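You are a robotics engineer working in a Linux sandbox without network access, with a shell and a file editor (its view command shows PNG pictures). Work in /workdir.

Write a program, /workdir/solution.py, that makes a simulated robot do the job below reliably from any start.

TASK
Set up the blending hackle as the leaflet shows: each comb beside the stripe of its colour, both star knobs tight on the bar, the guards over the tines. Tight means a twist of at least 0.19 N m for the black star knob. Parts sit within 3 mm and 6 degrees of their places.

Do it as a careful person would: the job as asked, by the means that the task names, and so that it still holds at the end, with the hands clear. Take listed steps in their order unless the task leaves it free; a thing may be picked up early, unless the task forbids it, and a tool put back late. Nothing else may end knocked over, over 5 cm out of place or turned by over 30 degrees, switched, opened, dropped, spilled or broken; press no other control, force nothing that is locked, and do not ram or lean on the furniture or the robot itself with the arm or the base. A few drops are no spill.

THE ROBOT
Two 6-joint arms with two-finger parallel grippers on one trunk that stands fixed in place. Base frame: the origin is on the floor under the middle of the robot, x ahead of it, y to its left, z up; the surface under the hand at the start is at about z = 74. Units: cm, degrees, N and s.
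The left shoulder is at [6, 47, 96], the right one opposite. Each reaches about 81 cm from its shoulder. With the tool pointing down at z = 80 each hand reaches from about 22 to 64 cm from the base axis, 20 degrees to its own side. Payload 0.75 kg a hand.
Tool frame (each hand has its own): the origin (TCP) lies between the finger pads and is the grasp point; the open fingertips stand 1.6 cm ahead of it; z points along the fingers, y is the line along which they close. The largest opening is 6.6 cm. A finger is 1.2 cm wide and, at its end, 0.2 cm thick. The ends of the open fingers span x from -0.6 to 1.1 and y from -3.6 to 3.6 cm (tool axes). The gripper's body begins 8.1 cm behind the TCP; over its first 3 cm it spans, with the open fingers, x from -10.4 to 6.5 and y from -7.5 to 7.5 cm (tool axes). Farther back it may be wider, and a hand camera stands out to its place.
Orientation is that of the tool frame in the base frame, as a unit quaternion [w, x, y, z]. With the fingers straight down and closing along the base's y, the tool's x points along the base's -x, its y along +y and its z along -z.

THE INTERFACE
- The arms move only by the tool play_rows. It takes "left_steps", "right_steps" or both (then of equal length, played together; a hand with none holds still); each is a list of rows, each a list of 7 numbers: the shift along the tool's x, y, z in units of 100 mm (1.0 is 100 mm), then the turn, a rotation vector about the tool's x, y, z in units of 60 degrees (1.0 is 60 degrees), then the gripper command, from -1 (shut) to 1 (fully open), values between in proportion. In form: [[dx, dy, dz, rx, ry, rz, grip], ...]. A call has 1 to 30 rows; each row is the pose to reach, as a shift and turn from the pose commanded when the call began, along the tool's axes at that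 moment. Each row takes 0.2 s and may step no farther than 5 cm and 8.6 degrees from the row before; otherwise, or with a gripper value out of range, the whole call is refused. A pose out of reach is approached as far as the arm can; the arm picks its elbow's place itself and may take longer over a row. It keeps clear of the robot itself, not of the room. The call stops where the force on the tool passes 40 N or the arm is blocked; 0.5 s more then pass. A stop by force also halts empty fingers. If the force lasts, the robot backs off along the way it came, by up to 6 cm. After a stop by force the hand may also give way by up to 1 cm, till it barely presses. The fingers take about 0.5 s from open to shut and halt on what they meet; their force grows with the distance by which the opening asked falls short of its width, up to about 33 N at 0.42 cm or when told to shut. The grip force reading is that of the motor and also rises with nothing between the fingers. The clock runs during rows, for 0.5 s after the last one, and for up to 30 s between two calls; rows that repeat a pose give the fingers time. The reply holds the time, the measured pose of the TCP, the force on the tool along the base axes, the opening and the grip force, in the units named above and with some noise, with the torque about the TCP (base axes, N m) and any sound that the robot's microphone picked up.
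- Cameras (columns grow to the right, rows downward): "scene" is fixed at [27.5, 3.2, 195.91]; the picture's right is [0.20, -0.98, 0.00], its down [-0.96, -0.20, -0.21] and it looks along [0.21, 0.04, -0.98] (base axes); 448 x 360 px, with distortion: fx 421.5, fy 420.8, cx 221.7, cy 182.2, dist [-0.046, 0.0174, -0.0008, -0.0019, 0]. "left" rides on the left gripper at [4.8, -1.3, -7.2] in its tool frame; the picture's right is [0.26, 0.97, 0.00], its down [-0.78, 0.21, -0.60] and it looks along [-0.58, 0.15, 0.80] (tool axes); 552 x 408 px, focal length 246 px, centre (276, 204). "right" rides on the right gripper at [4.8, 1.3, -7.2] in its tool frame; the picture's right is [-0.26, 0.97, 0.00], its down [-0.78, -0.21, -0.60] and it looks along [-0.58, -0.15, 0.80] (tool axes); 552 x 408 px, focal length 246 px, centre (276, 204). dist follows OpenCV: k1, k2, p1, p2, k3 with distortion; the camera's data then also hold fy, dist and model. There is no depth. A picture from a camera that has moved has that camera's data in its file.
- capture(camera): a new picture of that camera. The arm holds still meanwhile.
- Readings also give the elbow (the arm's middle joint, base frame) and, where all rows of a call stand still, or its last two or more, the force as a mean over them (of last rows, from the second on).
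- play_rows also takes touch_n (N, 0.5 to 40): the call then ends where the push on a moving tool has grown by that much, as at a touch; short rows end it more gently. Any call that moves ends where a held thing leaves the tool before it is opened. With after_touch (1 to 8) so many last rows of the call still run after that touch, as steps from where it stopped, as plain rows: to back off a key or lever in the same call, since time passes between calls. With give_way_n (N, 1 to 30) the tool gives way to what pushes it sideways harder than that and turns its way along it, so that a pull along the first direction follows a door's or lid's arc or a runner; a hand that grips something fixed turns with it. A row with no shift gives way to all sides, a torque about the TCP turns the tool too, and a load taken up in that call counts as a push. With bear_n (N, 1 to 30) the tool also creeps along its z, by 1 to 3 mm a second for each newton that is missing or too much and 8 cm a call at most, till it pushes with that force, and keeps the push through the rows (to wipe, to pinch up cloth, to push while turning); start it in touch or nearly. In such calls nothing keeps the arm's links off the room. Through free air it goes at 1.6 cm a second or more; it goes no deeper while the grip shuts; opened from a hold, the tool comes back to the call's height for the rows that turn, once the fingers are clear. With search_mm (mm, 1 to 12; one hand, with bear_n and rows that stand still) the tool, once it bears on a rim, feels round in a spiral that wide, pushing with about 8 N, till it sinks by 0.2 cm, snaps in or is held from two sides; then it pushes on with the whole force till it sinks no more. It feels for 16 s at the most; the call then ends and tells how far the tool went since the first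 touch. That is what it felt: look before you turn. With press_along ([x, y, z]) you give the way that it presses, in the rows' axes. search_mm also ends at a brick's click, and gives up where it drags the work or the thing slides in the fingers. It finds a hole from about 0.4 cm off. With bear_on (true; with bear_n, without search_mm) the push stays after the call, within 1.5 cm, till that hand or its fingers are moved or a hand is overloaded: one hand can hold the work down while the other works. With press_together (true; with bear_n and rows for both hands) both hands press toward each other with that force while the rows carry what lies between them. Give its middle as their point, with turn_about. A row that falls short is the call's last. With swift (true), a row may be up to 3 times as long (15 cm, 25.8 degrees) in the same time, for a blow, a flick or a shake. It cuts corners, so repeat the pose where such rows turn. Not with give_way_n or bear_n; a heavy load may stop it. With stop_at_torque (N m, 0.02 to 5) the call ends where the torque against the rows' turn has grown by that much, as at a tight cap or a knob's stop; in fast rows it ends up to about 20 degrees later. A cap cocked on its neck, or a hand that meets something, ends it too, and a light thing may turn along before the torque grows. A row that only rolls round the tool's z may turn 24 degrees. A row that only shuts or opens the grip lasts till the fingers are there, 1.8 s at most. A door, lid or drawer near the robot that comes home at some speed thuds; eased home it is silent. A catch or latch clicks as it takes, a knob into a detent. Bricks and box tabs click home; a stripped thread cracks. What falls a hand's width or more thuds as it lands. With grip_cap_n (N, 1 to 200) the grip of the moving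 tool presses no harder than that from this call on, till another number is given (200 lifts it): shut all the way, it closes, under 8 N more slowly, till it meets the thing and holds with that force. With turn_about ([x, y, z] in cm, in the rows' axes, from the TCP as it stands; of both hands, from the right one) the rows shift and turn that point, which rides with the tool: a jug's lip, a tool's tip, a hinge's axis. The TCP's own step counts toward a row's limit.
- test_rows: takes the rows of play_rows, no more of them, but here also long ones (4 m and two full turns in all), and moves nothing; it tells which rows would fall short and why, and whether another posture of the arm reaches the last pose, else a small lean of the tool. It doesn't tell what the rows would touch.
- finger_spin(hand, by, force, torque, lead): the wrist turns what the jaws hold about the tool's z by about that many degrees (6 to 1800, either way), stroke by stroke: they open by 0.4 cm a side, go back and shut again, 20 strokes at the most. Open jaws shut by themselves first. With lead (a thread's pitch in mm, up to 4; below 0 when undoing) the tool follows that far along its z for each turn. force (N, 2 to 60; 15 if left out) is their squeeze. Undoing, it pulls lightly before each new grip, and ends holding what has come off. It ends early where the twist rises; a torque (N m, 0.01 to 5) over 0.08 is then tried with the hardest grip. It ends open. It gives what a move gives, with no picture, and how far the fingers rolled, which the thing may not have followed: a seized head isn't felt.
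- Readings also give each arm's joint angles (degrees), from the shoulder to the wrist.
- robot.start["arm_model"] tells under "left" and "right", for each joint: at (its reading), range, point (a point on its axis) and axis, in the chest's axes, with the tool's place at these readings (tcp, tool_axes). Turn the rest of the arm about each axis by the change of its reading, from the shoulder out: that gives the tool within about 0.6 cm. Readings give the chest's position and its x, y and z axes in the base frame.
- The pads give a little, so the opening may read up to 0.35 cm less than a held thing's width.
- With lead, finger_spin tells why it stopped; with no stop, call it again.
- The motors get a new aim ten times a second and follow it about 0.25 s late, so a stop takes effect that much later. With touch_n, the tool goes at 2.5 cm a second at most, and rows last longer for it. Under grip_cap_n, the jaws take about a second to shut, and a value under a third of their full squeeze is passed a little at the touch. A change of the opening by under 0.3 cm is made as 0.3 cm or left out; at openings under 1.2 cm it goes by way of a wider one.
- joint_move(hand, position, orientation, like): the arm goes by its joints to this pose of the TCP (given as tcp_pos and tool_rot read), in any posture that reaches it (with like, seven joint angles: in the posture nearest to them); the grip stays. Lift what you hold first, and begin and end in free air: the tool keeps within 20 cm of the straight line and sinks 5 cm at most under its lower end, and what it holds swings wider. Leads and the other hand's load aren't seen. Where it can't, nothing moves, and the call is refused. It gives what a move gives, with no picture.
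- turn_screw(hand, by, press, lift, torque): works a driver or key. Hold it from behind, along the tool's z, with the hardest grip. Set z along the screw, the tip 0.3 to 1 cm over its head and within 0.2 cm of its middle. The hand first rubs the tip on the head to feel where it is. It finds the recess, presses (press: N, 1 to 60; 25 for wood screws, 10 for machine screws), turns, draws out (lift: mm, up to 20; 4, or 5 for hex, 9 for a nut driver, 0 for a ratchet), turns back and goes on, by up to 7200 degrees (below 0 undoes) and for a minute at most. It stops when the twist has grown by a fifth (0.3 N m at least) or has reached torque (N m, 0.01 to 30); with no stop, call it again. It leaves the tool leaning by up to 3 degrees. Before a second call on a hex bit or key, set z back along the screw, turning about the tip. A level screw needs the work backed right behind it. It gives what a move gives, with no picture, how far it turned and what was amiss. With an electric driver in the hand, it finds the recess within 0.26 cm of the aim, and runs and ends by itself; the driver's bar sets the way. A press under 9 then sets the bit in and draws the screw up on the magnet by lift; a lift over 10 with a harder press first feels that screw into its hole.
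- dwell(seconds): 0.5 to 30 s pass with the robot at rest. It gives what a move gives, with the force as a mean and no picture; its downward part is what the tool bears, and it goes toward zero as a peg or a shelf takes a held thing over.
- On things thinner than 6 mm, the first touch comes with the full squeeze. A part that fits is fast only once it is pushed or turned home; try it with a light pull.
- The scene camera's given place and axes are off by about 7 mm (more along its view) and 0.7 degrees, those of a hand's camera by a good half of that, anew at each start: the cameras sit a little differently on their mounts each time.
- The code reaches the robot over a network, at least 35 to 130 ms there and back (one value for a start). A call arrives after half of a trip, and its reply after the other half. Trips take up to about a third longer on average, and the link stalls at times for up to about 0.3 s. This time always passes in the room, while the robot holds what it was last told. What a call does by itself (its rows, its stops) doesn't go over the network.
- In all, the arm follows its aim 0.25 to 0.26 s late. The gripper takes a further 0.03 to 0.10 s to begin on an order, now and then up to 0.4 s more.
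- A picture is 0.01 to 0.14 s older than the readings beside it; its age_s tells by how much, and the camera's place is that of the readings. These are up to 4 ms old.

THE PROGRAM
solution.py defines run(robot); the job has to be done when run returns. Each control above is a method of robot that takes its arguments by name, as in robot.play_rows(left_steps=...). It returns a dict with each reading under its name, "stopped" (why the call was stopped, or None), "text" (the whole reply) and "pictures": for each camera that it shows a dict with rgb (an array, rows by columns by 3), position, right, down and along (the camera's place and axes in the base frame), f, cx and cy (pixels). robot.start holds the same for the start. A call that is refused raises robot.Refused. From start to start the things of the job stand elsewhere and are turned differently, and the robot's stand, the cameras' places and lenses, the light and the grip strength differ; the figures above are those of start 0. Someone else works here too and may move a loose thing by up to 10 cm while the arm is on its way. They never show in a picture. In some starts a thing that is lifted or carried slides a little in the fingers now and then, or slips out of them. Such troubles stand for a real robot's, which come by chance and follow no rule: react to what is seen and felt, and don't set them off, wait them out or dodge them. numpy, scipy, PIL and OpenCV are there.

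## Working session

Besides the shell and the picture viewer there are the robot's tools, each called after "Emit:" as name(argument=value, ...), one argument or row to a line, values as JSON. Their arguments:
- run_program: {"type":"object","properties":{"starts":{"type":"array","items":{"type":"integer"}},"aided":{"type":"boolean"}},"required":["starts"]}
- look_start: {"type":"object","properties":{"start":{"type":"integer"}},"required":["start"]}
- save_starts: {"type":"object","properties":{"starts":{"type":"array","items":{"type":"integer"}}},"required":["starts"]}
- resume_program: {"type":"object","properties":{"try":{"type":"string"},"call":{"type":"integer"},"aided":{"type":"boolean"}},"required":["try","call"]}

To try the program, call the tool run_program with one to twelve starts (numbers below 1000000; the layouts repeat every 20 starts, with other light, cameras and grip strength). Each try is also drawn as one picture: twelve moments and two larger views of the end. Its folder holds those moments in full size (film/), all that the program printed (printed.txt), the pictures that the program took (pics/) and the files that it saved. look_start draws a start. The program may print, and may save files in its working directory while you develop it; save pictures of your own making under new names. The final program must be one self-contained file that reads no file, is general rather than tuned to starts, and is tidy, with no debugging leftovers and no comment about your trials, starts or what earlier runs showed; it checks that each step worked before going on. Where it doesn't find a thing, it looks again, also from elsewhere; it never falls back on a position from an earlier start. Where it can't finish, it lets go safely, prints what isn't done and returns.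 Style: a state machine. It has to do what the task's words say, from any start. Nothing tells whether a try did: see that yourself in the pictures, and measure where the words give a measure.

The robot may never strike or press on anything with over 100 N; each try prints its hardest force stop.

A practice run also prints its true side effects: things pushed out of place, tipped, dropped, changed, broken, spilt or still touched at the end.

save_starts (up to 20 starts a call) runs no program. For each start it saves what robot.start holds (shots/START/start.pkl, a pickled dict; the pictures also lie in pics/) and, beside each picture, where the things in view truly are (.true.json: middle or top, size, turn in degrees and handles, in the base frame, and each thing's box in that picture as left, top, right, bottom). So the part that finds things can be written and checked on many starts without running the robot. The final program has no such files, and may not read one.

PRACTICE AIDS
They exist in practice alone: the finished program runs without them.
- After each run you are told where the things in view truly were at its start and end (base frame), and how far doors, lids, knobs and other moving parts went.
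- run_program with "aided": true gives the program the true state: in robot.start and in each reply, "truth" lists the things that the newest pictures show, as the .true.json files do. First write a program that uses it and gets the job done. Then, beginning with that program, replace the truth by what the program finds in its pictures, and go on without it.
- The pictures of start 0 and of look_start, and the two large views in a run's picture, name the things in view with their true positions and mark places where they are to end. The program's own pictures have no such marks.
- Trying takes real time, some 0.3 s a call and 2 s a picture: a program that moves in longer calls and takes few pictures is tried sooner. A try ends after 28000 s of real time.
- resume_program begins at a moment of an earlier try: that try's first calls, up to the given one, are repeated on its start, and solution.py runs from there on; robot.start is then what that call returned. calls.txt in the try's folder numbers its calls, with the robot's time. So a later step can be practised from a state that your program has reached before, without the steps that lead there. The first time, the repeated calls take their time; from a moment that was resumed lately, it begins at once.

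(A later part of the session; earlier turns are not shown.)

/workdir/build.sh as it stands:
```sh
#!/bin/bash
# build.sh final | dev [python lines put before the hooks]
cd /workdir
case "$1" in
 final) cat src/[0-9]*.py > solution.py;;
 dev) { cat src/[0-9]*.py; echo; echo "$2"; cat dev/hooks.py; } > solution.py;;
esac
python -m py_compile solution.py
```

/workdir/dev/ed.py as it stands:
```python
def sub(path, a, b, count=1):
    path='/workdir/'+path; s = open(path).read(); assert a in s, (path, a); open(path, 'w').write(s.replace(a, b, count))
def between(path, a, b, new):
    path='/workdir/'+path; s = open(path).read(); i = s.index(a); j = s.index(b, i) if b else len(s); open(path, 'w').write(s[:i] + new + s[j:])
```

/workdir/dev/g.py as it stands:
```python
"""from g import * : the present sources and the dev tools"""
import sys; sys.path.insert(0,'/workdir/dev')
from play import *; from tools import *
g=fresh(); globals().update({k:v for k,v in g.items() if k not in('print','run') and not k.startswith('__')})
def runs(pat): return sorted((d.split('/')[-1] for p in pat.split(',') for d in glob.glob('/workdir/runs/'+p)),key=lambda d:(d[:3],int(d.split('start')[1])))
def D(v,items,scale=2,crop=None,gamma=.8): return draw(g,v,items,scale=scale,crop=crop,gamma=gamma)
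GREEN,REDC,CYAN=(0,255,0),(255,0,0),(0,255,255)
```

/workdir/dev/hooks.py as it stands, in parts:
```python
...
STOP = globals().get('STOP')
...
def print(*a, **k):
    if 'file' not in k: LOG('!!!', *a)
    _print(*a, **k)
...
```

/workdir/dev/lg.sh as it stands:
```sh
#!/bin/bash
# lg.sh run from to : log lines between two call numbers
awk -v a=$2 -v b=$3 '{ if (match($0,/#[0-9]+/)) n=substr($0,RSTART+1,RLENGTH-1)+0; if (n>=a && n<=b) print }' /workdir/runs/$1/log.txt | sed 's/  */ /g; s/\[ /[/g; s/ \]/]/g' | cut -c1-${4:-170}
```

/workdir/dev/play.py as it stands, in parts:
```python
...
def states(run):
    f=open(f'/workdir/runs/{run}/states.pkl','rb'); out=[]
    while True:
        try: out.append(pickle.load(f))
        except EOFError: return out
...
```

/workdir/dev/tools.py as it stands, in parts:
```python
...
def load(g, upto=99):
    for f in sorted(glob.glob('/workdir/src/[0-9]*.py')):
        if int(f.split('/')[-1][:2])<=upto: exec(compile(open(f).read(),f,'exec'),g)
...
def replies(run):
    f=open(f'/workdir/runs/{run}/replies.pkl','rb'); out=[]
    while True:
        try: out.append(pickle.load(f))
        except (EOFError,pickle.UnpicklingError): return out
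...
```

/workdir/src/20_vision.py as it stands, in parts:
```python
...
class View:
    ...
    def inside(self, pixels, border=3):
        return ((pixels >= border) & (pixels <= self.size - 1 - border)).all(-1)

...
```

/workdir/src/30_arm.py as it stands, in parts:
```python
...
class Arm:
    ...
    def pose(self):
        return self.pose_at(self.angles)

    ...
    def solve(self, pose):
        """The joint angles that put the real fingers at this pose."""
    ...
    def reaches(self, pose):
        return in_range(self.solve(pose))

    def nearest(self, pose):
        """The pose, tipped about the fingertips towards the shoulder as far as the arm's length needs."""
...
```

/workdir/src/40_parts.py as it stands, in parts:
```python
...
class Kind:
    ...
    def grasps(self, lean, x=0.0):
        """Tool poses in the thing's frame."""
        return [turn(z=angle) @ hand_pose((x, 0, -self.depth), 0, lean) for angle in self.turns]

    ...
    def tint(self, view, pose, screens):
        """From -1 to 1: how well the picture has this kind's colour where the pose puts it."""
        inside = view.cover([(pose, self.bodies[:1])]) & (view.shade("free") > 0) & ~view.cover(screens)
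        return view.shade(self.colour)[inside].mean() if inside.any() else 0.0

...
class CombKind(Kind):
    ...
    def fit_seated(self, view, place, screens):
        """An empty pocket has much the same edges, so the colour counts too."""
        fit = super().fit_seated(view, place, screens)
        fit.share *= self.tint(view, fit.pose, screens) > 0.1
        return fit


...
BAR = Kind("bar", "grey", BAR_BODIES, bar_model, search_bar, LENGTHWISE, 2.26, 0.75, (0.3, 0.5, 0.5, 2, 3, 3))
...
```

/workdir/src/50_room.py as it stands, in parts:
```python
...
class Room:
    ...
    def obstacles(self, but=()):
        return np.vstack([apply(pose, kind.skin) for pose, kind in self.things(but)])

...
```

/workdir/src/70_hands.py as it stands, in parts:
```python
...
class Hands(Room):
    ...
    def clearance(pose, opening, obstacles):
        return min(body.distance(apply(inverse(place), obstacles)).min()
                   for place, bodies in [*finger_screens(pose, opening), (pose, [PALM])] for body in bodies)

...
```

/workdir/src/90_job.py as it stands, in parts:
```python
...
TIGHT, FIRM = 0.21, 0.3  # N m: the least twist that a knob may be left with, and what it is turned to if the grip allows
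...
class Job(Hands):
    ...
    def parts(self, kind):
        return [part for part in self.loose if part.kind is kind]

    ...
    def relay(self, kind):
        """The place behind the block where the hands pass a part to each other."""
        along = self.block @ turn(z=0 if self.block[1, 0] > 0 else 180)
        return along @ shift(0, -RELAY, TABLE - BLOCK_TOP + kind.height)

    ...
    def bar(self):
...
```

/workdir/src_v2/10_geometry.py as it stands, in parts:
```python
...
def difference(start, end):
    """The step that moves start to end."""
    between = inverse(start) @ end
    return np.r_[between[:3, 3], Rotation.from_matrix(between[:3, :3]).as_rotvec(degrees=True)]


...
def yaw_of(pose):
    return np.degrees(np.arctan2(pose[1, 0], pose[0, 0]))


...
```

```bash
cd /workdir && python - <<'E'
import sys; sys.path.insert(0,'dev')
from ed import *
sub('src/40_parts.py','screens) > 0.1','screens) > -0.4')
sub('src/40_parts.py','if inside.any() else 0.0','if inside.any() else -0.5')
E
./build.sh dev "STOP = lambda j, s: j.setbacks > 3"
```

```text
(no output)
```

Emit:
run_program(
  starts=[0,2,3,4,6,7,8,10,11,13],
)

```text
start 0: the program ran to its end; ended at 901 s after 548 calls; force stops 0; side effects: hackle knob1 is still touched; picture: runs/023_start0/film.png
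truly, at the start (base frame, cm): hackle block middle [55.4, -0.4, 76.8], turned -6.0 degrees; fine blue comb middle [67.7, 37.7, 79.2], turned 63.0 degrees; fine blue comb middle [56.2, 35.3, 79.2], turned 127.0 degrees; fine blue comb middle [43.9, 28.5, 79.2], turned -96.0 degrees; fine blue comb middle [65.0, 26.8, 79.2], turned -91.0 degrees; coarse red comb middle [62.3, 35.0, 79.2], turned -95.0 degrees; coarse red comb middle [49.0, 38.6, 79.2], turned -115.0 degrees; coarse red comb middle [49.7, 28.7, 79.2], turned 145.0 degrees; coarse red comb middle [40.4, 36.9, 79.2], turned 72.0 degrees; clamp bar middle [53.8, -22.5, 75.9], turned -8.0 degrees; tine guard middle [53.0, -28.5, 76.6], turned -8.0 degrees; tine guard middle [51.6, -32.9, 76.6], turned -8.0 degrees; black star knob middle [37.7, -40.5, 75.5], turned 33.0 degrees; black star knob middle [43.0, -37.0, 75.5], turned -30.0 degrees; hackle bar tray middle [52.6, -30.9, 74.6], turned -98.0 degrees
truly, at the end (base frame, cm): hackle block middle [41.0, 0.1, 76.8], turned -96.0 degrees; fine blue comb middle [43.4, 6.6, 81.0], turned -97.0 degrees; fine blue comb middle [42.4, -2.3, 81.0], turned 84.0 degrees; fine blue comb middle [41.9, -6.8, 81.0], turned -96.0 degrees; fine blue comb middle [43.0, 2.1, 81.0], turned -96.0 degrees; coarse red comb middle [40.0, 7.0, 81.0], turned -96.0 degrees; coarse red comb middle [39.0, -1.9, 81.0], turned 84.0 degrees; coarse red comb middle [39.5, 2.5, 81.0], turned 84.0 degrees; coarse red comb middle [38.5, -6.4, 81.0], turned 84.0 degrees; clamp bar middle [40.9, 0.2, 78.2], turned 84.0 degrees; tine guard middle [53.0, -28.5, 76.6], turned -8.0 degrees; tine guard middle [51.6, -32.9, 76.6], turned -8.0 degrees; black star knob middle [37.7,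 -40.5, 75.5], turned 33.0 degrees; black star knob middle [52.2, 1.9, 76.4], turned -11.0 degrees; hackle bar tray middle [52.6, -30.9, 74.6], turned -98.0 degrees; hackle comb tray middle [53.5, 35.4, 74.6], turned -94.0 degrees
knob: the fingers can't get at the knob
knob: the fingers can't get at the knob
knob: the left hand can't reach there
knob: the left hand can't reach there

start 2: the program ran to its end; ended at 723 s after 450 calls; force stops 0; side effects: none; picture: runs/023_start2/film.png
truly, at the start (base frame, cm): hackle block middle [54.4, 2.8, 76.8], turned -165.0 degrees; fine blue comb middle [63.6, 38.6, 79.2], turned 171.0 degrees; fine blue comb middle [57.7, 26.6, 79.2], turned 125.0 degrees; fine blue comb middle [50.0, 18.7, 79.2], turned -3.0 degrees; fine blue comb middle [67.3, 18.7, 79.2], turned -82.0 degrees; coarse red comb middle [64.0, 27.6, 79.2], turned -92.0 degrees; coarse red comb middle [55.6, 34.9, 79.2], turned -170.0 degrees; coarse red comb middle [62.6, 19.5, 79.2], turned -12.0 degrees; coarse red comb middle [50.6, 29.8, 79.2], turned -21.0 degrees; clamp bar middle [57.0, -26.8, 75.9], turned -13.0 degrees; tine guard middle [62.7, -32.0, 76.5], turned 170.0 degrees; tine guard middle [54.4, -38.0, 76.6], turned -13.0 degrees; black star knob middle [40.4, -39.8, 75.5], turned -103.0 degrees; black star knob middle [58.0, -43.8, 75.5], turned -23.0 degrees; hackle bar tray middle [55.1, -35.0, 74.6], turned -103.0 degrees
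truly, at the end (base frame, cm): hackle block middle [39.9, -3.1, 76.8], turned -91.0 degrees; fine blue comb middle [41.7, -0.9, 81.0], turned 89.0 degrees; fine blue comb middle [41.6, -5.4, 81.0], turned 89.0 degrees; fine blue comb middle [41.6, -9.8, 81.0], turned -91.0 degrees; fine blue comb middle [41.7, 3.6, 81.0], turned -91.0 degrees; coarse red comb middle [38.2, -0.8, 81.0], turned -90.0 degrees; coarse red comb middle [38.2, -5.3, 81.0], turned 90.0 degrees; coarse red comb middle [38.2, -9.8, 81.0], turned -91.0 degrees; clamp bar middle [39.8, -3.1, 78.2], turned 89.0 degrees; tine guard middle [62.7, -32.0, 76.5], turned 170.0 degrees; tine guard middle [54.4, -38.0, 76.6], turned -13.0 degrees; black star knob middle [50.9, -0.3, 74.9], turned -1.0 degrees; black star knob middle [58.0, -43.8, 75.5], turned -23.0 degrees; hackle comb tray middle [53.2, 26.9, 74.6], turned -87.0 degrees; hackle leaflet middle [85.9, -1.9, 87.3], turned -89.0 degrees; hackle bar tray middle [55.1, -35.0, 74.6], turned -103.0 degrees
bar: something is in the right hand's way
knob: the right hand can't reach there
knob: the fingers can't get at the knob
knob: the fingers can't get at the knob

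start 3: the program ran to its end; ended at 630 s after 375 calls; force stops 0; side effects: none; picture: runs/023_start3/film.png
truly, at the start (base frame, cm): hackle block middle [52.0, 1.2, 76.8], turned -85.0 degrees; fine blue comb middle [55.2, 37.1, 79.2], turned -17.0 degrees; fine blue comb middle [45.3, 33.7, 79.2], turned -66.0 degrees; fine blue comb middle [33.8, 32.9, 79.2], turned -41.0 degrees; fine blue comb middle [53.7, 26.3, 79.2], turned 175.0 degrees; coarse red comb middle [54.5, 32.7, 79.2], turned 154.0 degrees; coarse red comb middle [51.3, 42.0, 79.2], turned 1.0 degrees; coarse red comb middle [44.1, 27.8, 79.2], turned -67.0 degrees; coarse red comb middle [36.4, 37.8, 79.2], turned 77.0 degrees; clamp bar middle [50.7, -24.8, 75.9], turned 2.0 degrees; tine guard middle [50.9, -30.8, 76.6], turned 2.0 degrees; tine guard middle [51.0, -36.3, 76.6], turned 2.0 degrees; black star knob middle [35.8, -42.4, 75.5], turned 25.0 degrees; black star knob middle [52.4, -40.8, 75.5], turned -4.0 degrees; hackle comb tray middle [48.2, 34.5, 74.6], turned -100.0 degrees; hackle bar tray middle [50.9, -33.3, 74.6], turned -88.0 degrees
truly, at the end (base frame, cm): hackle block middle [41.7, 2.2, 76.8], turned -101.0 degrees; fine blue comb middle [43.8, 4.1, 81.0], turned -101.0 degrees; fine blue comb middle [42.9, -0.4, 81.0], turned -101.0 degrees; fine blue comb middle [42.1, -4.7, 81.0], turned -101.0 degrees; fine blue comb middle [44.7, 8.4, 81.0], turned 79.0 degrees; coarse red comb middle [41.3, 9.1, 81.0], turned 79.0 degrees; coarse red comb middle [40.4, 4.7, 81.0], turned -101.0 degrees; coarse red comb middle [39.6, 0.3, 81.0], turned -101.0 degrees; coarse red comb middle [38.8, -4.1, 81.0], turned 79.0 degrees; clamp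 bar middle [41.7, 2.2, 78.2], turned 79.0 degrees; tine guard middle [50.9, -30.8, 76.6], turned 2.0 degrees; tine guard middle [51.0, -36.3, 76.6], turned 2.0 degrees; black star knob middle [52.9, 1.1, 74.9], turned 170.0 degrees; black star knob middle [52.4, -40.8, 75.5], turned -4.0 degrees; hackle comb tray middle [48.2, 34.5, 74.6], turned -100.0 degrees; hackle bar tray middle [50.9, -33.3, 74.6], turned -88.0 degrees
knob: the knob does not stay in one place
knob: the knob does not stay in one place
knob: the fingers can't get at the knob
knob: the fingers can't get at the knob

start 4: the program ran to its end; ended at 430 s after 285 calls; force stops 0; side effects: none; picture: runs/023_start4/film.png
truly, at the start (base frame, cm): hackle block middle [51.9, 5.6, 76.8], turned -14.0 degrees; fine blue comb middle [55.2, 42.9, 79.2], turned -180.0 degrees; fine blue comb middle [50.8, 35.3, 79.2], turned -119.0 degrees; fine blue comb middle [32.5, 29.4, 79.2], turned 96.0 degrees; fine blue comb middle [60.4, 24.7, 79.2], turned -18.0 degrees; coarse red comb middle [59.1, 29.9, 79.2], turned -44.0 degrees; coarse red comb middle [40.7, 40.0, 79.2], turned -163.0 degrees; coarse red comb middle [41.6, 24.5, 79.2], turned 84.0 degrees; coarse red comb middle [35.0, 35.3, 79.2], turned 89.0 degrees; clamp bar middle [52.6, -23.1, 75.9], turned 11.0 degrees; tine guard middle [49.2, -31.1, 76.6], turned -6.0 degrees; tine guard middle [43.5, -35.9, 76.5], turned 178.0 degrees; black star knob middle [34.4, -47.6, 75.3], turned -178.0 degrees; black star knob middle [45.5, -42.7, 75.5], turned -156.0 degrees; hackle comb tray middle [46.7, 32.0, 74.6], turned -93.0 degrees; hackle bar tray middle [48.9, -33.6, 74.6], turned -96.0 degrees
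truly, at the end (base frame, cm): hackle block middle [38.4, -1.2, 76.8], turned -80.0 degrees; fine blue comb middle [39.7, 1.3, 81.0], turned 99.0 degrees; fine blue comb middle [40.5, -3.2, 81.0], turned 100.0 degrees; fine blue comb middle [41.1, -7.6, 81.0], turned 99.0 degrees; fine blue comb middle [38.9, 5.7, 81.0], turned -80.0 degrees; coarse red comb middle [35.5, 5.2, 81.0], turned -80.0 degrees; coarse red comb middle [37.0, -3.7, 81.0], turned 99.0 degrees; coarse red comb middle [36.3, 0.8, 81.0], turned 99.0 degrees; coarse red comb middle [37.8, -8.2, 81.0], turned 100.0 degrees; clamp bar middle [52.6, -23.1, 75.9], turned 11.0 degrees; tine guard middle [49.2, -31.1, 76.6], turned -6.0 degrees; tine guard middle [43.5, -35.9, 76.5], turned 178.0 degrees; black star knob middle [34.4, -47.6, 75.3], turned -178.0 degrees; black star knob middle [45.5, -42.7, 75.5], turned -156.0 degrees; hackle bar tray middle [48.9, -33.6, 74.6], turned -96.0 degrees; hackle comb tray middle [46.7, 32.0, 74.6], turned -93.0 degrees
bar: the fingers can't get at the bar
bar: the fingers can't get at the bar
bar: the fingers can't get at the bar
bar: the fingers can't get at the bar

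start 6: the program ran to its end; ended at 1290 s after 704 calls; force stops 0; side effects: none; picture: runs/023_start6/film.png
truly, at the start (base frame, cm): hackle block middle [46.6, -3.1, 76.8], turned -148.0 degrees; fine blue comb middle [53.3, 36.3, 79.2], turned 31.0 degrees; fine blue comb middle [43.1, 33.5, 79.2], turned -99.0 degrees; fine blue comb middle [39.4, 30.8, 79.2], turned -103.0 degrees; fine blue comb middle [53.4, 25.8, 79.2], turned -121.0 degrees; coarse red comb middle [54.6, 31.1, 79.2], turned -38.0 degrees; coarse red comb middle [47.5, 43.4, 79.2], turned 27.0 degrees; coarse red comb middle [44.6, 24.4, 79.2], turned 173.0 degrees; coarse red comb middle [28.9, 35.8, 79.2], turned 114.0 degrees; clamp bar middle [51.2, -26.3, 75.9], turned -16.0 degrees; tine guard middle [45.1, -32.0, 76.6], turned -9.0 degrees; tine guard middle [44.3, -37.5, 76.6], turned -9.0 degrees; black star knob middle [37.5, -45.0, 75.5], turned -47.0 degrees; black star knob middle [42.4, -43.3, 75.5], turned -99.0 degrees; hackle bar tray middle [44.7, -34.5, 74.6], turned -99.0 degrees; hackle comb tray middle [43.1, 33.5, 74.6], turned -100.0 degrees
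truly, at the end (base frame, cm): hackle block middle [34.5, 0.6, 76.8], turned -103.0 degrees; fine blue comb middle [36.7, 2.4, 81.0], turned -103.0 degrees; fine blue comb middle [35.7, -2.0, 81.0], turned -102.0 degrees; fine blue comb middle [34.7, -6.4, 81.0], turned 77.0 degrees; fine blue comb middle [37.7, 6.7, 81.0], turned -103.0 degrees; coarse red comb middle [34.3, 7.5, 81.0], turned -103.0 degrees; coarse red comb middle [32.3, -1.2, 81.0], turned -103.0 degrees; coarse red comb middle [33.4, 3.2, 81.0], turned 77.0 degrees; coarse red comb middle [31.4, -5.7, 81.0], turned 77.0 degrees; clamp bar middle [34.4, 0.5, 78.2], turned 77.0 degrees; tine guard middle [45.1, -32.0, 76.6], turned -9.0 degrees; tine guard middle [36.2, 0.3, 85.0], turned 77.0 degrees; black star knob middle [31.8, -11.3, 79.7], turned -52.0 degrees; hackle comb tray middle [43.1, 33.5, 74.6], turned -100.0 degrees; hackle bar tray middle [44.7, -34.5, 74.6], turned -99.0 degrees; hackle leaflet middle [80.9, 3.5, 87.3], turned -78.0 degrees
bar: something is in the right hand's way
tighten: something is in the right hand's way
guard: the guard does not sit in its place
guard: the guard does not sit in its place

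start 7: the program ran to its end; ended at 538 s after 348 calls; force stops 0; side effects: none; picture: runs/023_start7/film.png
truly, at the start (base frame, cm): hackle block middle [51.4, 6.8, 76.8], turned 168.0 degrees; fine blue comb middle [56.8, 44.2, 79.2], turned -3.0 degrees; fine blue comb middle [53.0, 32.8, 79.2], turned -138.0 degrees; fine blue comb middle [36.5, 26.0, 79.2], turned -50.0 degrees; fine blue comb middle [61.8, 27.9, 79.2], turned 60.0 degrees; coarse red comb middle [56.0, 38.0, 79.2], turned 31.0 degrees; coarse red comb middle [49.8, 41.5, 79.2], turned 12.0 degrees; coarse red comb middle [46.3, 29.1, 79.2], turned -2.0 degrees; coarse red comb middle [43.1, 38.8, 79.2], turned -1.0 degrees; clamp bar middle [49.1, -12.9, 74.6], turned 156.0 degrees; tine guard middle [47.7, -32.1, 76.6], turned -1.0 degrees; tine guard middle [47.6, -37.6, 76.6], turned -1.0 degrees; black star knob middle [34.3, -39.5, 75.5], turned 114.0 degrees; black star knob middle [41.7, -41.4, 75.5], turned 102.0 degrees; hackle comb tray middle [47.7, 35.1, 74.6], turned -95.0 degrees; hackle bar tray middle [47.6, -34.6, 74.6], turned -91.0 degrees
truly, at the end (base frame, cm): hackle block middle [36.6, 2.8, 76.8], turned 90.0 degrees; fine blue comb middle [34.9, 5.1, 81.0], turned -90.0 degrees; fine blue comb middle [34.9, 0.5, 81.0], turned 90.0 degrees; fine blue comb middle [34.9, -4.0, 81.0], turned -90.0 degrees; fine blue comb middle [34.9, 9.5, 81.0], turned -90.0 degrees; coarse red comb middle [38.3, 9.6, 81.0], turned -90.0 degrees; coarse red comb middle [38.3, 5.1, 81.0], turned -90.0 degrees; coarse red comb middle [38.3, 0.6, 81.0], turned -90.0 degrees; coarse red comb middle [38.3, -3.9, 81.0], turned -90.0 degrees; clamp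 bar middle [47.2, -55.5, 74.6], turned 180.0 degrees; tine guard middle [47.7, -32.1, 76.6], turned -1.0 degrees; tine guard middle [47.6, -37.6, 76.6], turned -1.0 degrees; black star knob middle [34.3, -39.5, 75.5], turned 114.0 degrees; black star knob middle [41.7, -41.4, 75.5], turned 102.0 degrees; hackle comb tray middle [47.7, 35.1, 74.6], turned -95.0 degrees; hackle bar tray middle [47.6, -34.6, 74.6], turned -91.0 degrees
bar: the fingers can't get at the bar
bar: the fingers can't get at the bar
bar: the fingers can't get at the bar
bar: the fingers can't get at the bar

start 8: the program ran to its end; ended at 693 s after 468 calls; force stops 0; side effects: none; picture: runs/023_start8/film.png
truly, at the start (base frame, cm): hackle block middle [53.6, -5.8, 76.8], turned 3.0 degrees; fine blue comb middle [67.8, 33.2, 79.2], turned -132.0 degrees; fine blue comb middle [49.4, 28.3, 79.2], turned -177.0 degrees; fine blue comb middle [39.5, 18.9, 79.2], turned -71.0 degrees; fine blue comb middle [60.4, 20.8, 79.2], turned -140.0 degrees; coarse red comb middle [65.8, 28.8, 79.2], turned -173.0 degrees; coarse red comb middle [57.6, 32.4, 79.2], turned -45.0 degrees; coarse red comb middle [52.7, 22.8, 79.2], turned -146.0 degrees; coarse red comb middle [37.9, 31.3, 79.2], turned 80.0 degrees; clamp bar middle [53.3, -20.9, 75.9], turned -13.0 degrees; tine guard middle [56.6, -31.0, 76.6], turned -3.0 degrees; tine guard middle [56.3, -36.5, 76.6], turned -3.0 degrees; black star knob middle [42.5, -44.0, 75.5], turned -92.0 degrees; black star knob middle [50.9, -44.5, 75.5], turned -99.0 degrees
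truly, at the end (base frame, cm): hackle block middle [40.2, -0.6, 76.8], turned 85.0 degrees; fine blue comb middle [38.3, -2.7, 81.0], turned 85.0 degrees; fine blue comb middle [37.9, -7.2, 81.0], turned -95.0 degrees; coarse red comb middle [42.6, 5.9, 81.0], turned 84.0 degrees; coarse red comb middle [41.7, -3.0, 81.0], turned 84.0 degrees; coarse red comb middle [41.3, -7.5, 81.0], turned 85.0 degrees; clamp bar middle [40.3, -0.6, 78.2], turned 85.0 degrees; tine guard middle [56.6, -31.1, 76.6], turned -3.0 degrees; tine guard middle [56.3, -36.6, 76.6], turned -3.0 degrees; black star knob middle [51.4, 1.5, 74.9], turned 54.0 degrees; black star knob middle [51.0, -44.6, 75.5], turned -99.0 degrees; hackle comb tray middle [52.8, 27.8, 74.6], turned -96.0 degrees; hackle bar tray middle [56.4, -33.6, 74.6], turned -93.0 degrees; hackle leaflet middle [88.2, 11.1, 87.3], turned -83.0 degrees
knob: the fingers can't get at the knob
knob: the knob does not stay in one place
knob: the fingers can't get at the knob
knob: the fingers can't get at the knob

start 10: the program ran to its end; ended at 12158 s after 7655 calls; force stops 0; side effects: none; picture: runs/023_start10/film.png
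truly, at the start (base frame, cm): hackle block middle [56.8, -4.6, 76.8], turned 20.0 degrees; fine blue comb middle [58.3, 41.0, 79.2], turned -96.0 degrees; fine blue comb middle [51.2, 29.1, 79.2], turned -96.0 degrees; fine blue comb middle [39.5, 25.7, 79.2], turned 141.0 degrees; fine blue comb middle [63.1, 21.8, 79.2], turned -32.0 degrees; coarse red comb middle [66.2, 36.4, 79.2], turned 95.0 degrees; coarse red comb middle [48.1, 41.1, 79.2], turned 172.0 degrees; coarse red comb middle [55.6, 23.8, 79.2], turned -88.0 degrees; coarse red comb middle [39.2, 31.0, 79.2], turned -143.0 degrees; clamp bar middle [54.6, -24.2, 75.9], turned -5.0 degrees; tine guard middle [54.1, -30.2, 76.6], turned -5.0 degrees; tine guard middle [53.7, -35.7, 76.6], turned -5.0 degrees; black star knob middle [59.5, -43.5, 75.5], turned 128.0 degrees
truly, at the end (base frame, cm): hackle block middle [40.4, -2.0, 76.8], turned 87.0 degrees; fine blue comb middle [38.8, 0.3, 81.0], turned -93.0 degrees; fine blue comb middle [38.6, -4.2, 81.0], turned -93.0 degrees; fine blue comb middle [38.3, -8.6, 81.0], turned 87.0 degrees; fine blue comb middle [39.1, 4.9, 81.0], turned -93.0 degrees; coarse red comb middle [42.4, 4.7, 81.0], turned 87.0 degrees; coarse red comb middle [41.9, -4.3, 81.0], turned 87.0 degrees; coarse red comb middle [42.2, 0.2, 81.0], turned -93.0 degrees; coarse red comb middle [41.7, -8.8, 81.0], turned 87.0 degrees; clamp bar middle [40.4, -1.9, 78.2], turned 87.0 degrees; tine guard middle [54.2, -30.1, 76.6], turned -5.0 degrees; tine guard middle [53.7, -35.6, 76.6], turned -5.0 degrees; black star knob middle [49.8, -50.0, 74.9], turned 16.0 degrees; black star knob middle [50.3, 0.3, 74.9], turned -138.0 degrees; hackle comb tray middle [51.7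, 31.9, 74.6], turned -93.0 degrees; hackle bar tray middle [54.0, -32.6, 74.6], turned -95.0 degrees
knob: the knob lies otherwise than it seemed
knob: the fingers can't get at the knob
knob: the fingers can't get at the knob
knob: the fingers can't get at the knob

start 11: the program ran to its end; ended at 1098 s after 587 calls; force stops 0; side effects: hackle knob0 is still touched; picture: runs/023_start11/film.png
truly, at the start (base frame, cm): hackle block middle [41.7, -5.2, 76.8], turned -29.0 degrees; fine blue comb middle [51.2, 41.3, 79.2], turned 152.0 degrees; fine blue comb middle [41.4, 37.5, 79.2], turned 66.0 degrees; fine blue comb middle [36.9, 26.3, 79.2], turned 64.0 degrees; fine blue comb middle [51.3, 27.2, 79.2], turned 167.0 degrees; coarse red comb middle [48.5, 33.0, 79.2], turned 8.0 degrees; coarse red comb middle [38.1, 44.7, 79.2], turned 18.0 degrees; coarse red comb middle [45.5, 26.7, 79.2], turned 106.0 degrees; coarse red comb middle [31.6, 30.0, 79.2], turned -93.0 degrees; clamp bar middle [42.3, -26.5, 75.9], turned -5.0 degrees; tine guard middle [39.1, -32.5, 76.6], turned 1.0 degrees; tine guard middle [39.2, -38.0, 76.6], turned 1.0 degrees; black star knob middle [33.9, -46.0, 75.5], turned 120.0 degrees; black star knob middle [47.0, -42.4, 75.5], turned -111.0 degrees; hackle comb tray middle [38.9, 35.0, 74.6], turned -83.0 degrees; hackle bar tray middle [39.2, -35.0, 74.6], turned -89.0 degrees
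truly, at the end (base frame, cm): hackle block middle [33.7, -4.7, 76.8], turned -57.0 degrees; fine blue comb middle [33.9, -1.8, 81.0], turned 123.0 degrees; fine blue comb middle [38.9, -9.3, 81.0], turned -56.0 degrees; fine blue comb middle [36.4, -5.6, 81.0], turned 123.0 degrees; fine blue comb middle [31.4, 1.9, 81.0], turned 124.0 degrees; coarse red comb middle [28.6, 0.0, 81.0], turned -57.0 degrees; coarse red comb middle [33.6, -7.4, 81.0], turned -57.0 degrees; coarse red comb middle [31.1, -3.7, 81.0], turned 124.0 degrees; coarse red comb middle [36.0, -11.2, 81.0], turned -57.0 degrees; clamp bar middle [33.8, -4.7, 78.2], turned 123.0 degrees; tine guard middle [39.1, -32.5, 76.6], turned 1.0 degrees; tine guard middle [39.2, -38.0, 76.6], turned 1.0 degrees; black star knob middle [27.0, 5.5, 79.7], turned -61.0 degrees; hackle comb tray middle [38.9, 35.0, 74.6], turned -83.0 degrees; hackle bar tray middle [39.2, -35.0, 74.6], turned -89.0 degrees
tighten: the knob is not on its stud
knob: the fingers can't get at the knob
tighten: something is in the left hand's way
choose: no knob is to be seen

start 13: the program ran to its end; ended at 950 s after 556 calls; force stops 1, the hardest at 40 N; side effects: none; picture: runs/023_start13/film.png
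truly, at the start (base frame, cm): hackle block middle [48.4, -13.9, 76.8], turned -178.0 degrees; fine blue comb middle [63.2, 37.5, 79.2], turned -172.0 degrees; fine blue comb middle [47.4, 31.0, 79.2], turned 32.0 degrees; fine blue comb middle [44.1, 21.2, 79.2], turned -19.0 degrees; fine blue comb middle [64.4, 24.2, 79.2], turned 74.0 degrees; coarse red comb middle [56.4, 25.5, 79.2], turned 159.0 degrees; coarse red comb middle [51.5, 36.8, 79.2], turned 100.0 degrees; coarse red comb middle [54.7, 18.9, 79.2], turned 67.0 degrees; coarse red comb middle [40.5, 29.7, 79.2], turned 16.0 degrees; clamp bar middle [45.2, -24.1, 75.9], turned -178.0 degrees; tine guard middle [48.1, -33.0, 76.6], turned 5.0 degrees; tine guard middle [48.6, -38.5, 76.6], turned 5.0 degrees; black star knob middle [43.4, -50.5, 75.1], turned -56.0 degrees; hackle bar tray middle [48.4, -35.5, 74.6], turned -85.0 degrees; hackle comb tray middle [49.4, 26.4, 74.6], turned -87.0 degrees
truly, at the end (base frame, cm): hackle block middle [38.4, -4.6, 76.8], turned 102.0 degrees; fine blue comb middle [36.3, -2.8, 81.0], turned 102.0 degrees; fine blue comb middle [38.2, -11.6, 81.0], turned -78.0 degrees; fine blue comb middle [37.2, -7.2, 81.0], turned -78.0 degrees; fine blue comb middle [35.4, 1.6, 81.0], turned 102.0 degrees; coarse red comb middle [39.6, -2.1, 81.0], turned 102.0 degrees; coarse red comb middle [40.6, -6.5, 81.0], turned 103.0 degrees; coarse red comb middle [38.7, 2.4, 81.0], turned 103.0 degrees; coarse red comb middle [41.5, -10.8, 81.0], turned -78.0 degrees; clamp bar middle [38.5, -4.6, 78.2], turned -78.0 degrees; tine guard middle [48.1, -33.0, 76.6], turned 5.0 degrees; tine guard middle [48.6, -38.5, 76.6], turned 5.0 degrees; black star knob middle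 [43.4, -50.5, 75.1], turned -56.0 degrees; black star knob middle [35.9, 7.3, 79.7], turned 150.0 degrees; hackle bar tray middle [48.4, -35.5, 74.6], turned -85.0 degrees; hackle comb tray middle [49.5, 26.4, 74.6], turned -87.0 degrees
knob: the knob lies otherwise than it seemed
stand_up: something is in the right hand's way
stand_up: the right arm was stopped: stopped in row 15 (right hand): the force on the tool passed its limit at 40 N (the readings are from after the stop); the commanded pose is now the measured one
stand_up: something is in the right hand's way
```

```bash
cd /workdir; cat > dev/sum.sh <<'E'
#!/bin/bash
# sum.sh 'glob' [from state regex] : the main events of runs
for d in /workdir/runs/$1; do echo "#### $(basename $d)"; grep -E "^===|!!!|STOP|SOUND|EXC|Error|TIGHT " $d/log.txt | grep -v "CHOOSE\|stop_at_torque" | sed 's/  */ /g; s/\[ /[/g; s/ t[0-9]* real.*//; s/=== /|/; s/|COMB #/c/; s/|TOW #/t/' | cut -c1-110 | head -${2:-60} | tr '\n' ' ' | sed 's/|CALIBRATE #0 |SURVEY #0 //'; echo; done
E
./dev/sum.sh '023_*' 42
```

```text
#### 023_start0
t16 t36 t48 t64 t81 t99 c99 c119 c142 c161 c181 c200 c220 c239 |BAR #258 |BAR #271 #296 STOP play_rows {'bear_n': 8, 'search_mm': 4, 'press_along': [0.3880410709725504, -0.005163223501452929, 0 #319 STOP play_rows {'bear_n': 8, 'search_mm': 4, 'press_along': [0.44950175425503597, 0.029911813007303358, 0 |KNOB #330 |KNOB #342 |KNOB #354 |KNOB #367 |KNOB #379 |KNOB #391 |KNOB #403 !!! knob: the fingers can't get at the knob |KNOB #405 !!! knob: the fingers can't get at the knob |RECOVER #405 |SURVEY #405 |KNOB #429 |KNOB #441 |KNOB #453 |KNOB #465 |KNOB #477 !!! knob: the left hand can't reach there |RECOVER #486 |SURVEY #491 |KNOB #515 |KNOB #527 
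#### 023_start10
t16 t33 t52 t69 t84 c84 c110 c129 c148 c169 c196 c219 c238 |BAR #259 |BAR #272 |KNOB #304 !!! knob: the knob lies otherwise than it seemed |STAND_UP #306 |KNOB #318 |KNOB #331 |KNOB #344 |KNOB #356 |KNOB #368 |KNOB #380 |KNOB #392 |KNOB #404 |KNOB #416 |KNOB #428 |KNOB #440 |KNOB #452 |KNOB #464 |KNOB #476 |KNOB #488 |KNOB #500 |KNOB #512 |KNOB #524 |KNOB #536 |KNOB #548 |KNOB #560 |KNOB #572 
#### 023_start11
t16 t31 t48 c48 c74 c101 c136 c155 c174 c194 c219 |BAR #238 |BAR #252 #274 STOP play_rows {'bear_n': 8, 'search_mm': 4, 'press_along': [0.380480639718028, 0.00035900983446268605, 0 |KNOB #285 |KNOB #298 |TIGHTEN #318 #325 SOUND ['heard: thud']  tighten #326l share 0.10 n 10 TIGHT [] !!! tighten: the knob is not on its stud |RECOVER #326 |SURVEY #326 |KNOB #352 |KNOB #366 !!! knob: the fingers can't get at the knob |KNOB #371 |KNOB #384 |TIGHTEN #404  tighten TIGHT [] !!! tighten: something is in the left hand's way |RECOVER #406 |SURVEY #406 |TIGHTEN #430  tighten #581l share 0.90 n 94 TIGHT [0.05 0.03 0.02 0.09 0.01 0.13 0.06 0. 0.06 0.09 0.23 0.03 0.18 0.32] !!! choose: no knob is to be seen |RECOVER #587 
#### 023_start13
t16 t35 t54 t71 t86 c86 c105 c132 c151 c170 c189 c208 c231 |BAR #254 |BAR #268 #301 STOP play_rows {'bear_n': 8, 'search_mm': 4, 'press_along': [0.3822522767853465, 0.0054317381106247, 0.92 |KNOB #353 |KNOB #365 |TIGHTEN #383  tighten #500l share 0.93 n 110 TIGHT [0.02 0.05 0.01 0.08 0.17 0.51] |KNOB #506 !!! knob: the knob lies otherwise than it seemed |STAND_UP #509 !!! stand_up: something is in the right hand's way |RECOVER #510 |SURVEY #510 |STAND_UP #532 #533 STOP play_rows {} clock: 905.3 !!! stand_up: the right arm was stopped: stopped in row 15 (right hand): the force on the tool passed its limi |RECOVER #533 |SURVEY #533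 |STAND_UP #555 !!! stand_up: something is in the right hand's way |RECOVER #556 
#### 023_start2
t16 t37 t54 t68 t79 t93 c93 c115 c136 c163 c184 c203 c226 c249 |BAR #268 |BAR #282 #314 STOP play_rows {'bear_n': 8, 'search_mm': 4, 'press_along': [0.3864183235445721, 0.0023525866767608343, 0 !!! bar: something is in the right hand's way |RECOVER #322 |SURVEY #322 |KNOB #341 !!! knob: the right hand can't reach there |RECOVER #351 |SURVEY #357 |KNOB #381 |KNOB #395 |KNOB #408 |KNOB #420 !!! knob: the fingers can't get at the knob |KNOB #422 |KNOB #435 |KNOB #448 !!! knob: the fingers can't get at the knob 
#### 023_start3
t16 t32 #44 STOP play_rows {} clock: 86.8 t49 t64 c64 c84 c105 c124 c143 c169 c190 c209 |BAR #228 |BAR #241 |KNOB #270 !!! knob: the knob does not stay in one place |RECOVER #278 |SURVEY #278 |KNOB #302 !!! knob: the knob does not stay in one place |RECOVER #311 |SURVEY #311 |KNOB #335 |KNOB #351 !!! knob: the fingers can't get at the knob |RECOVER #352 |SURVEY #352 |KNOB #375 !!! knob: the fingers can't get at the knob |RECOVER #375 
#### 023_start4
t16 t30 t48 t66 c66 c86 c106 c125 c151 c174 c193 c218 |BAR #239 !!! bar: the fingers can't get at the bar |RECOVER #240 |SURVEY #240 |BAR #260 !!! bar: the fingers can't get at the bar |BAR #262 !!! bar: the fingers can't get at the bar |RECOVER #262 |SURVEY #262 |BAR #283 !!! bar: the fingers can't get at the bar 
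#### 023_start6
t16 t31 t52 c52 c75 c94 c114 c135 c154 c174 c193 |BAR #214 |BAR #227 #258 STOP play_rows {'bear_n': 8, 'search_mm': 4, 'press_along': [0.38070705351721884, -0.002804242024581883,  !!! bar: something is in the right hand's way |RECOVER #266 |SURVEY #266 |KNOB #285 |KNOB #299 |TIGHTEN #317  tighten #449l share 0.93 n 96 TIGHT [0.05 0. 0.04 0.07 0.07 0.04 0.12 0.06 0.11 0.36] |KNOB #455 |TIGHTEN #475  tighten #478r share 0.96 n 90 TIGHT [] !!! tighten: something is in the right hand's way |RECOVER #479 |SURVEY #479 |TIGHTEN #498  tighten #624r share 0.76 n 72 TIGHT [0.06 0.05 0.03 0.07 0.19 0.07 0.19 0.35] |GUARD #630 !!! guard: the guard does not sit in its place |RECOVER #658 |SURVEY #658 |GUARD #679 !!! guard: the guard does not sit in its place |RECOVER #704 
#### 023_start7
t16 t30 t45 t64 t83 c83 c111 c131 c180 c200 c221 c240 c259 |BAR #284 !!! bar: the fingers can't get at the bar |RECOVER #285 |SURVEY #285 |BAR #305 !!! bar: the fingers can't get at the bar |RECOVER #306 |SURVEY #306 |BAR #326 !!! bar: the fingers can't get at the bar |RECOVER #327 |SURVEY #327 |BAR #347 !!! bar: the fingers can't get at the bar |RECOVER #348 
#### 023_start8
t16 t30 t48 t63 t81 t94 c94 c121 c144 c164 c186 c209 c229 c274 |BAR #293 |BAR #309 |KNOB #341 |KNOB #354 |KNOB #367 |KNOB #379 !!! knob: the fingers can't get at the knob |KNOB #383 |KNOB #395 |KNOB #407 |KNOB #419 !!! knob: the knob does not stay in one place |RECOVER #427 |SURVEY #427 |KNOB #451 !!! knob: the fingers can't get at the knob |KNOB #454 |KNOB #466 !!! knob: the fingers can't get at the knob 
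```

```bash
cd /workdir && cat >> dev/play.py <<'E'
def job_at(g,run,n):
    """the job as it stood when the state at call n began"""
    R=tools.replies(run)[:1] if False else None
    f=open(f'/workdir/runs/{run}/replies.pkl','rb'); st=pickle.load(f)[2]
    class Rb: start=st; Refused=Exception
    j=g['Job'](Rb); f=open(f'/workdir/runs/{run}/states.pkl','rb')
    while True:
        s=pickle.load(f)
        if s[0]>=n: break
    g['_restore'](j,s[2]); return j
E
rm -f runs/023_start10/replies.pkl.bak; du -sh runs/023_start10; cat > tmp/c.py <<'E'
import sys; sys.path.insert(0,'/workdir/dev')
from g import *
for run,n in (('023_start4',239),('023_start4',260),('023_start7',284)):
    j=job_at(g,run,n); bar=j.parts(BAR)[0]; wish=j.relay(BAR); a=j.right
    lean = next((lean for lean in range(4, 40, 2) if j.right.reaches(wish @ BAR.grasps(lean)[0])), 40) + 4
    print(run,bar.pose[:3,3],yaw_of(bar.pose),'lean',lean,wish[:3,3],yaw_of(wish))
    for q in BAR.grasps(lean):
        p=a.nearest(bar.pose@q); print('  ',a.solve(p),difference(bar.pose@q,p)[3:],j.clearance(p,BAR.opening,j.obstacles([bar])))
E
python tmp/c.py; ./dev/lg.sh 023_start2 296 322 150 | grep -v "see_block"
```

```text
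2.0G	runs/023_start10
023_start4 [ 52.11 -23.43  76.69] 11.383214228484768 lean 32 [48.52  0.69 75.2 ] 99.51049056877973
   [ 31.29  34.51 104.95 -47.01  13.58  64.54] [-0.  0.  0.] 0.8321300123661675
   [  24.25   66.08   36.63    6.71   97.11 -166.18] [ 2.29  9.63 -1.43] 0.6161472597774433
023_start4 [ 52.1  -22.98  76.32] 10.788846114475641 lean 32 [48.48  0.65 75.2 ] 99.52771265252949
   [ 31.99  35.44 104.19 -48.45  14.07  67.01] [-0.  0.  0.] 0.4254885482405715
   [  24.53   67.62   34.39    7.21   97.72 -165.33] [ 2.44  9.58 -1.53] 0.19344863968301285
023_start7 [ 47.03 -54.97  75.04] 179.9019514157737 lean 30 [47.14  3.11 75.2 ] 89.91958356265873
   [ -7.95  50.88  73.24  -7.71  83.94 173.65] [0. 0. 0.] 3.3750933655629396
   [ -13.79   26.21  128.14  115.16    7.49 -130.61] [ 0.  0. -0.] 3.3398078032520147
 see_held #296l share 0.80 n 127 bar moved [-0.1 -0.14 -0.06 -2.3 -0.19 0.13]
 see_held #297r share 0.75 n 129 bar moved [0.03 -0.05 -0.08 -2.2 -0.09 -0.02]
 aim #297r MISS [-0.03 -0.05 3.4] [-0.17 0.22 3.38]
 #298 t435 l rows 4 tip [39.09 7.73 80.58] miss [0.03 -0.12 0.11] lean 23 w 2.26 F [2.1, -2.9, 1.9] 
 #298 t435 r rows 4 tip [38.96 -13.37 80.88] miss [-0.05 0.14 0.15] lean 23 w 2.26 F [0.7, 0.8, 3.2] 
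 see_held #299l share 0.76 n 121 bar moved [-0.12 -0.15 -0.08 -2.23 -0.23 0.17]
 see_held #300r share 0.89 n 154 bar moved [-0.08 -0.03 0.04 -0.3 0.03 -0.27]
 aim #300r MISS [0.04 -0.14 2.5] [-0.15 0.03 2.71]
 #301 t437 l rows 2 tip [39.04 7.75 80.48] miss [0. -0.12 0.01] lean 23 w 2.26 F [3.1, -2.7, 0.8] 
 #301 t437 r rows 2 tip [38.97 -13.39 80.57] miss [-0.12 0.02 -0.] lean 23 w 2.26 F [-5.1, -2.2, 3.2] 
 see_held #302l share 0.81 n 128 bar moved [-0.11 -0.15 -0.18 -2.29 -0.84 0.16]
 see_held #303r share 0.82 n 144 bar moved [-0.04 -0.02 0.13 -1.24 -0.72 -0.11]
 aim #303r MISS [0.01 -0.09 2.44] [-0.07 0.12 2.34]
 #304 t438 l rows 1 tip [39. 7.76 80.45] miss [-0.02 -0.09 0.01] lean 22 w 2.26 F [-0.3, -0.9, 1.7] 
 #304 t438 r rows 2 tip [38.95 -13.37 80.53] miss [-0.08 0.14 -0.09] lean 23 w 2.26 F [7.7, 7.6, -5.4] 
 see_held #305l share 0.82 n 129 bar moved [-0.1 -0.14 -0.18 -2.54 -0.88 0.18]
 see_held #306r share 0.79 n 139 bar moved [-0.02 -0.03 0.12 -1.15 -0.77 -0.1]
 aim #306r MISS [-0.01 -0.07 2.42] [-0.08 0.14 2.29]
 #307 t439 l rows 1 tip [38.93 7.69 80.46] miss [-0.07 -0.14 0.03] lean 23 w 2.26 F [3.3, -3.0, 1.3] 
 #307 t439 r rows 2 tip [38.85 -13.41 80.55] miss [-0.15 0.1 -0.09] lean 23 w 2.26 F [8.0, 8.6, -6.2] 
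 see_held #308l share 0.80 n 127 bar moved [-0.1 -0.15 -0.18 -2.42 -0.87 0.18]
 see_held #309r share 0.75 n 129 bar moved [0. -0.04 0.09 -1.22 -0.82 -0.08]
 aim #309r MISS [-0.1 -0.14 2.4] [-0.16 0.1 2.26]
 #310 t441 l rows 2 tip [38.88 7.68 80.46] miss [-0.15 -0.16 0.01] lean 22 w 2.26 F [9.4, -10.5, -5.0] 
 #310 t441 r rows 2 tip [38.8 -13.46 80.57] miss [-0.2 0.06 -0.12] lean 22 w 2.26 F [0.0, 3.6, -6.7] 
 #311 t442 l rows 4 tip [39.02 7.73 80.03] miss [-0. -0.1 0.38] lean 23 w 2.26 F [0.9, -1.9, 5.3] push [2.65 -3.02 -5.26] twist 0.03
 #311 t442 r rows 3 tip [39.03 -13.38 80.41] miss [0.03 0.13 0.52] lean 23 w 2.26 F [-3.6, -0.1, 8.1] push [3.17 2.98 -8.33] twist 0.02
 aim #313r MISS [0.03 -0.08 2.01] [0.06 0.18 2.15]
#314 STOP play_rows {'bear_n': 8, 'search_mm': 4, 'press_along': [0.3864183235445721, 0.0023525866767608343, 0.9223206300224072]} clock: 459.4
 feel FEEL [39.06 7.65 77.96] stopped in row 2 (left hand): it sank and bears again, or is held from two sides; the commanded pose is now the measured
 feel FEEL [38.91 -13.47 78.08] chest axes: [[1.0, 0.0, -0.0001], [0.0, 1.0, -0.0001], [0.0001, 0.0001, 1.0]]
 aim #317r MISS [0.09 -0.17 -0.23] [-0.03 0.09 -0.23]
 #318 t480 l rows 2 tip [39. 7.63 77.91] miss [0.05 -0.18 -0.05] lean 23 w 2.26 F [-2.3, 1.0, -3.0] push [-4.19 5.46 5.4] twist 0.05
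 #318 t480 r rows 5 tip [38.91 -13.51 78.07] miss [-0.04 0.03 -0.03] lean 23 w 2.26 F [3.0, 6.3, 7.6] push [-6.74 -7.13 5.35] twist 0.15
 aim #320r MISS [0.09 -0.18 -0.11] [-0.04 0.04 -0.23]
 #321 grip l 3.7 -> 3.65 0.0
 #321 grip r 3.7 -> 3.65 0.0
!!! bar: something is in the right hand's way
=== RECOVER #322 t484 real 462
=== SURVEY #322 t484 real 462
```

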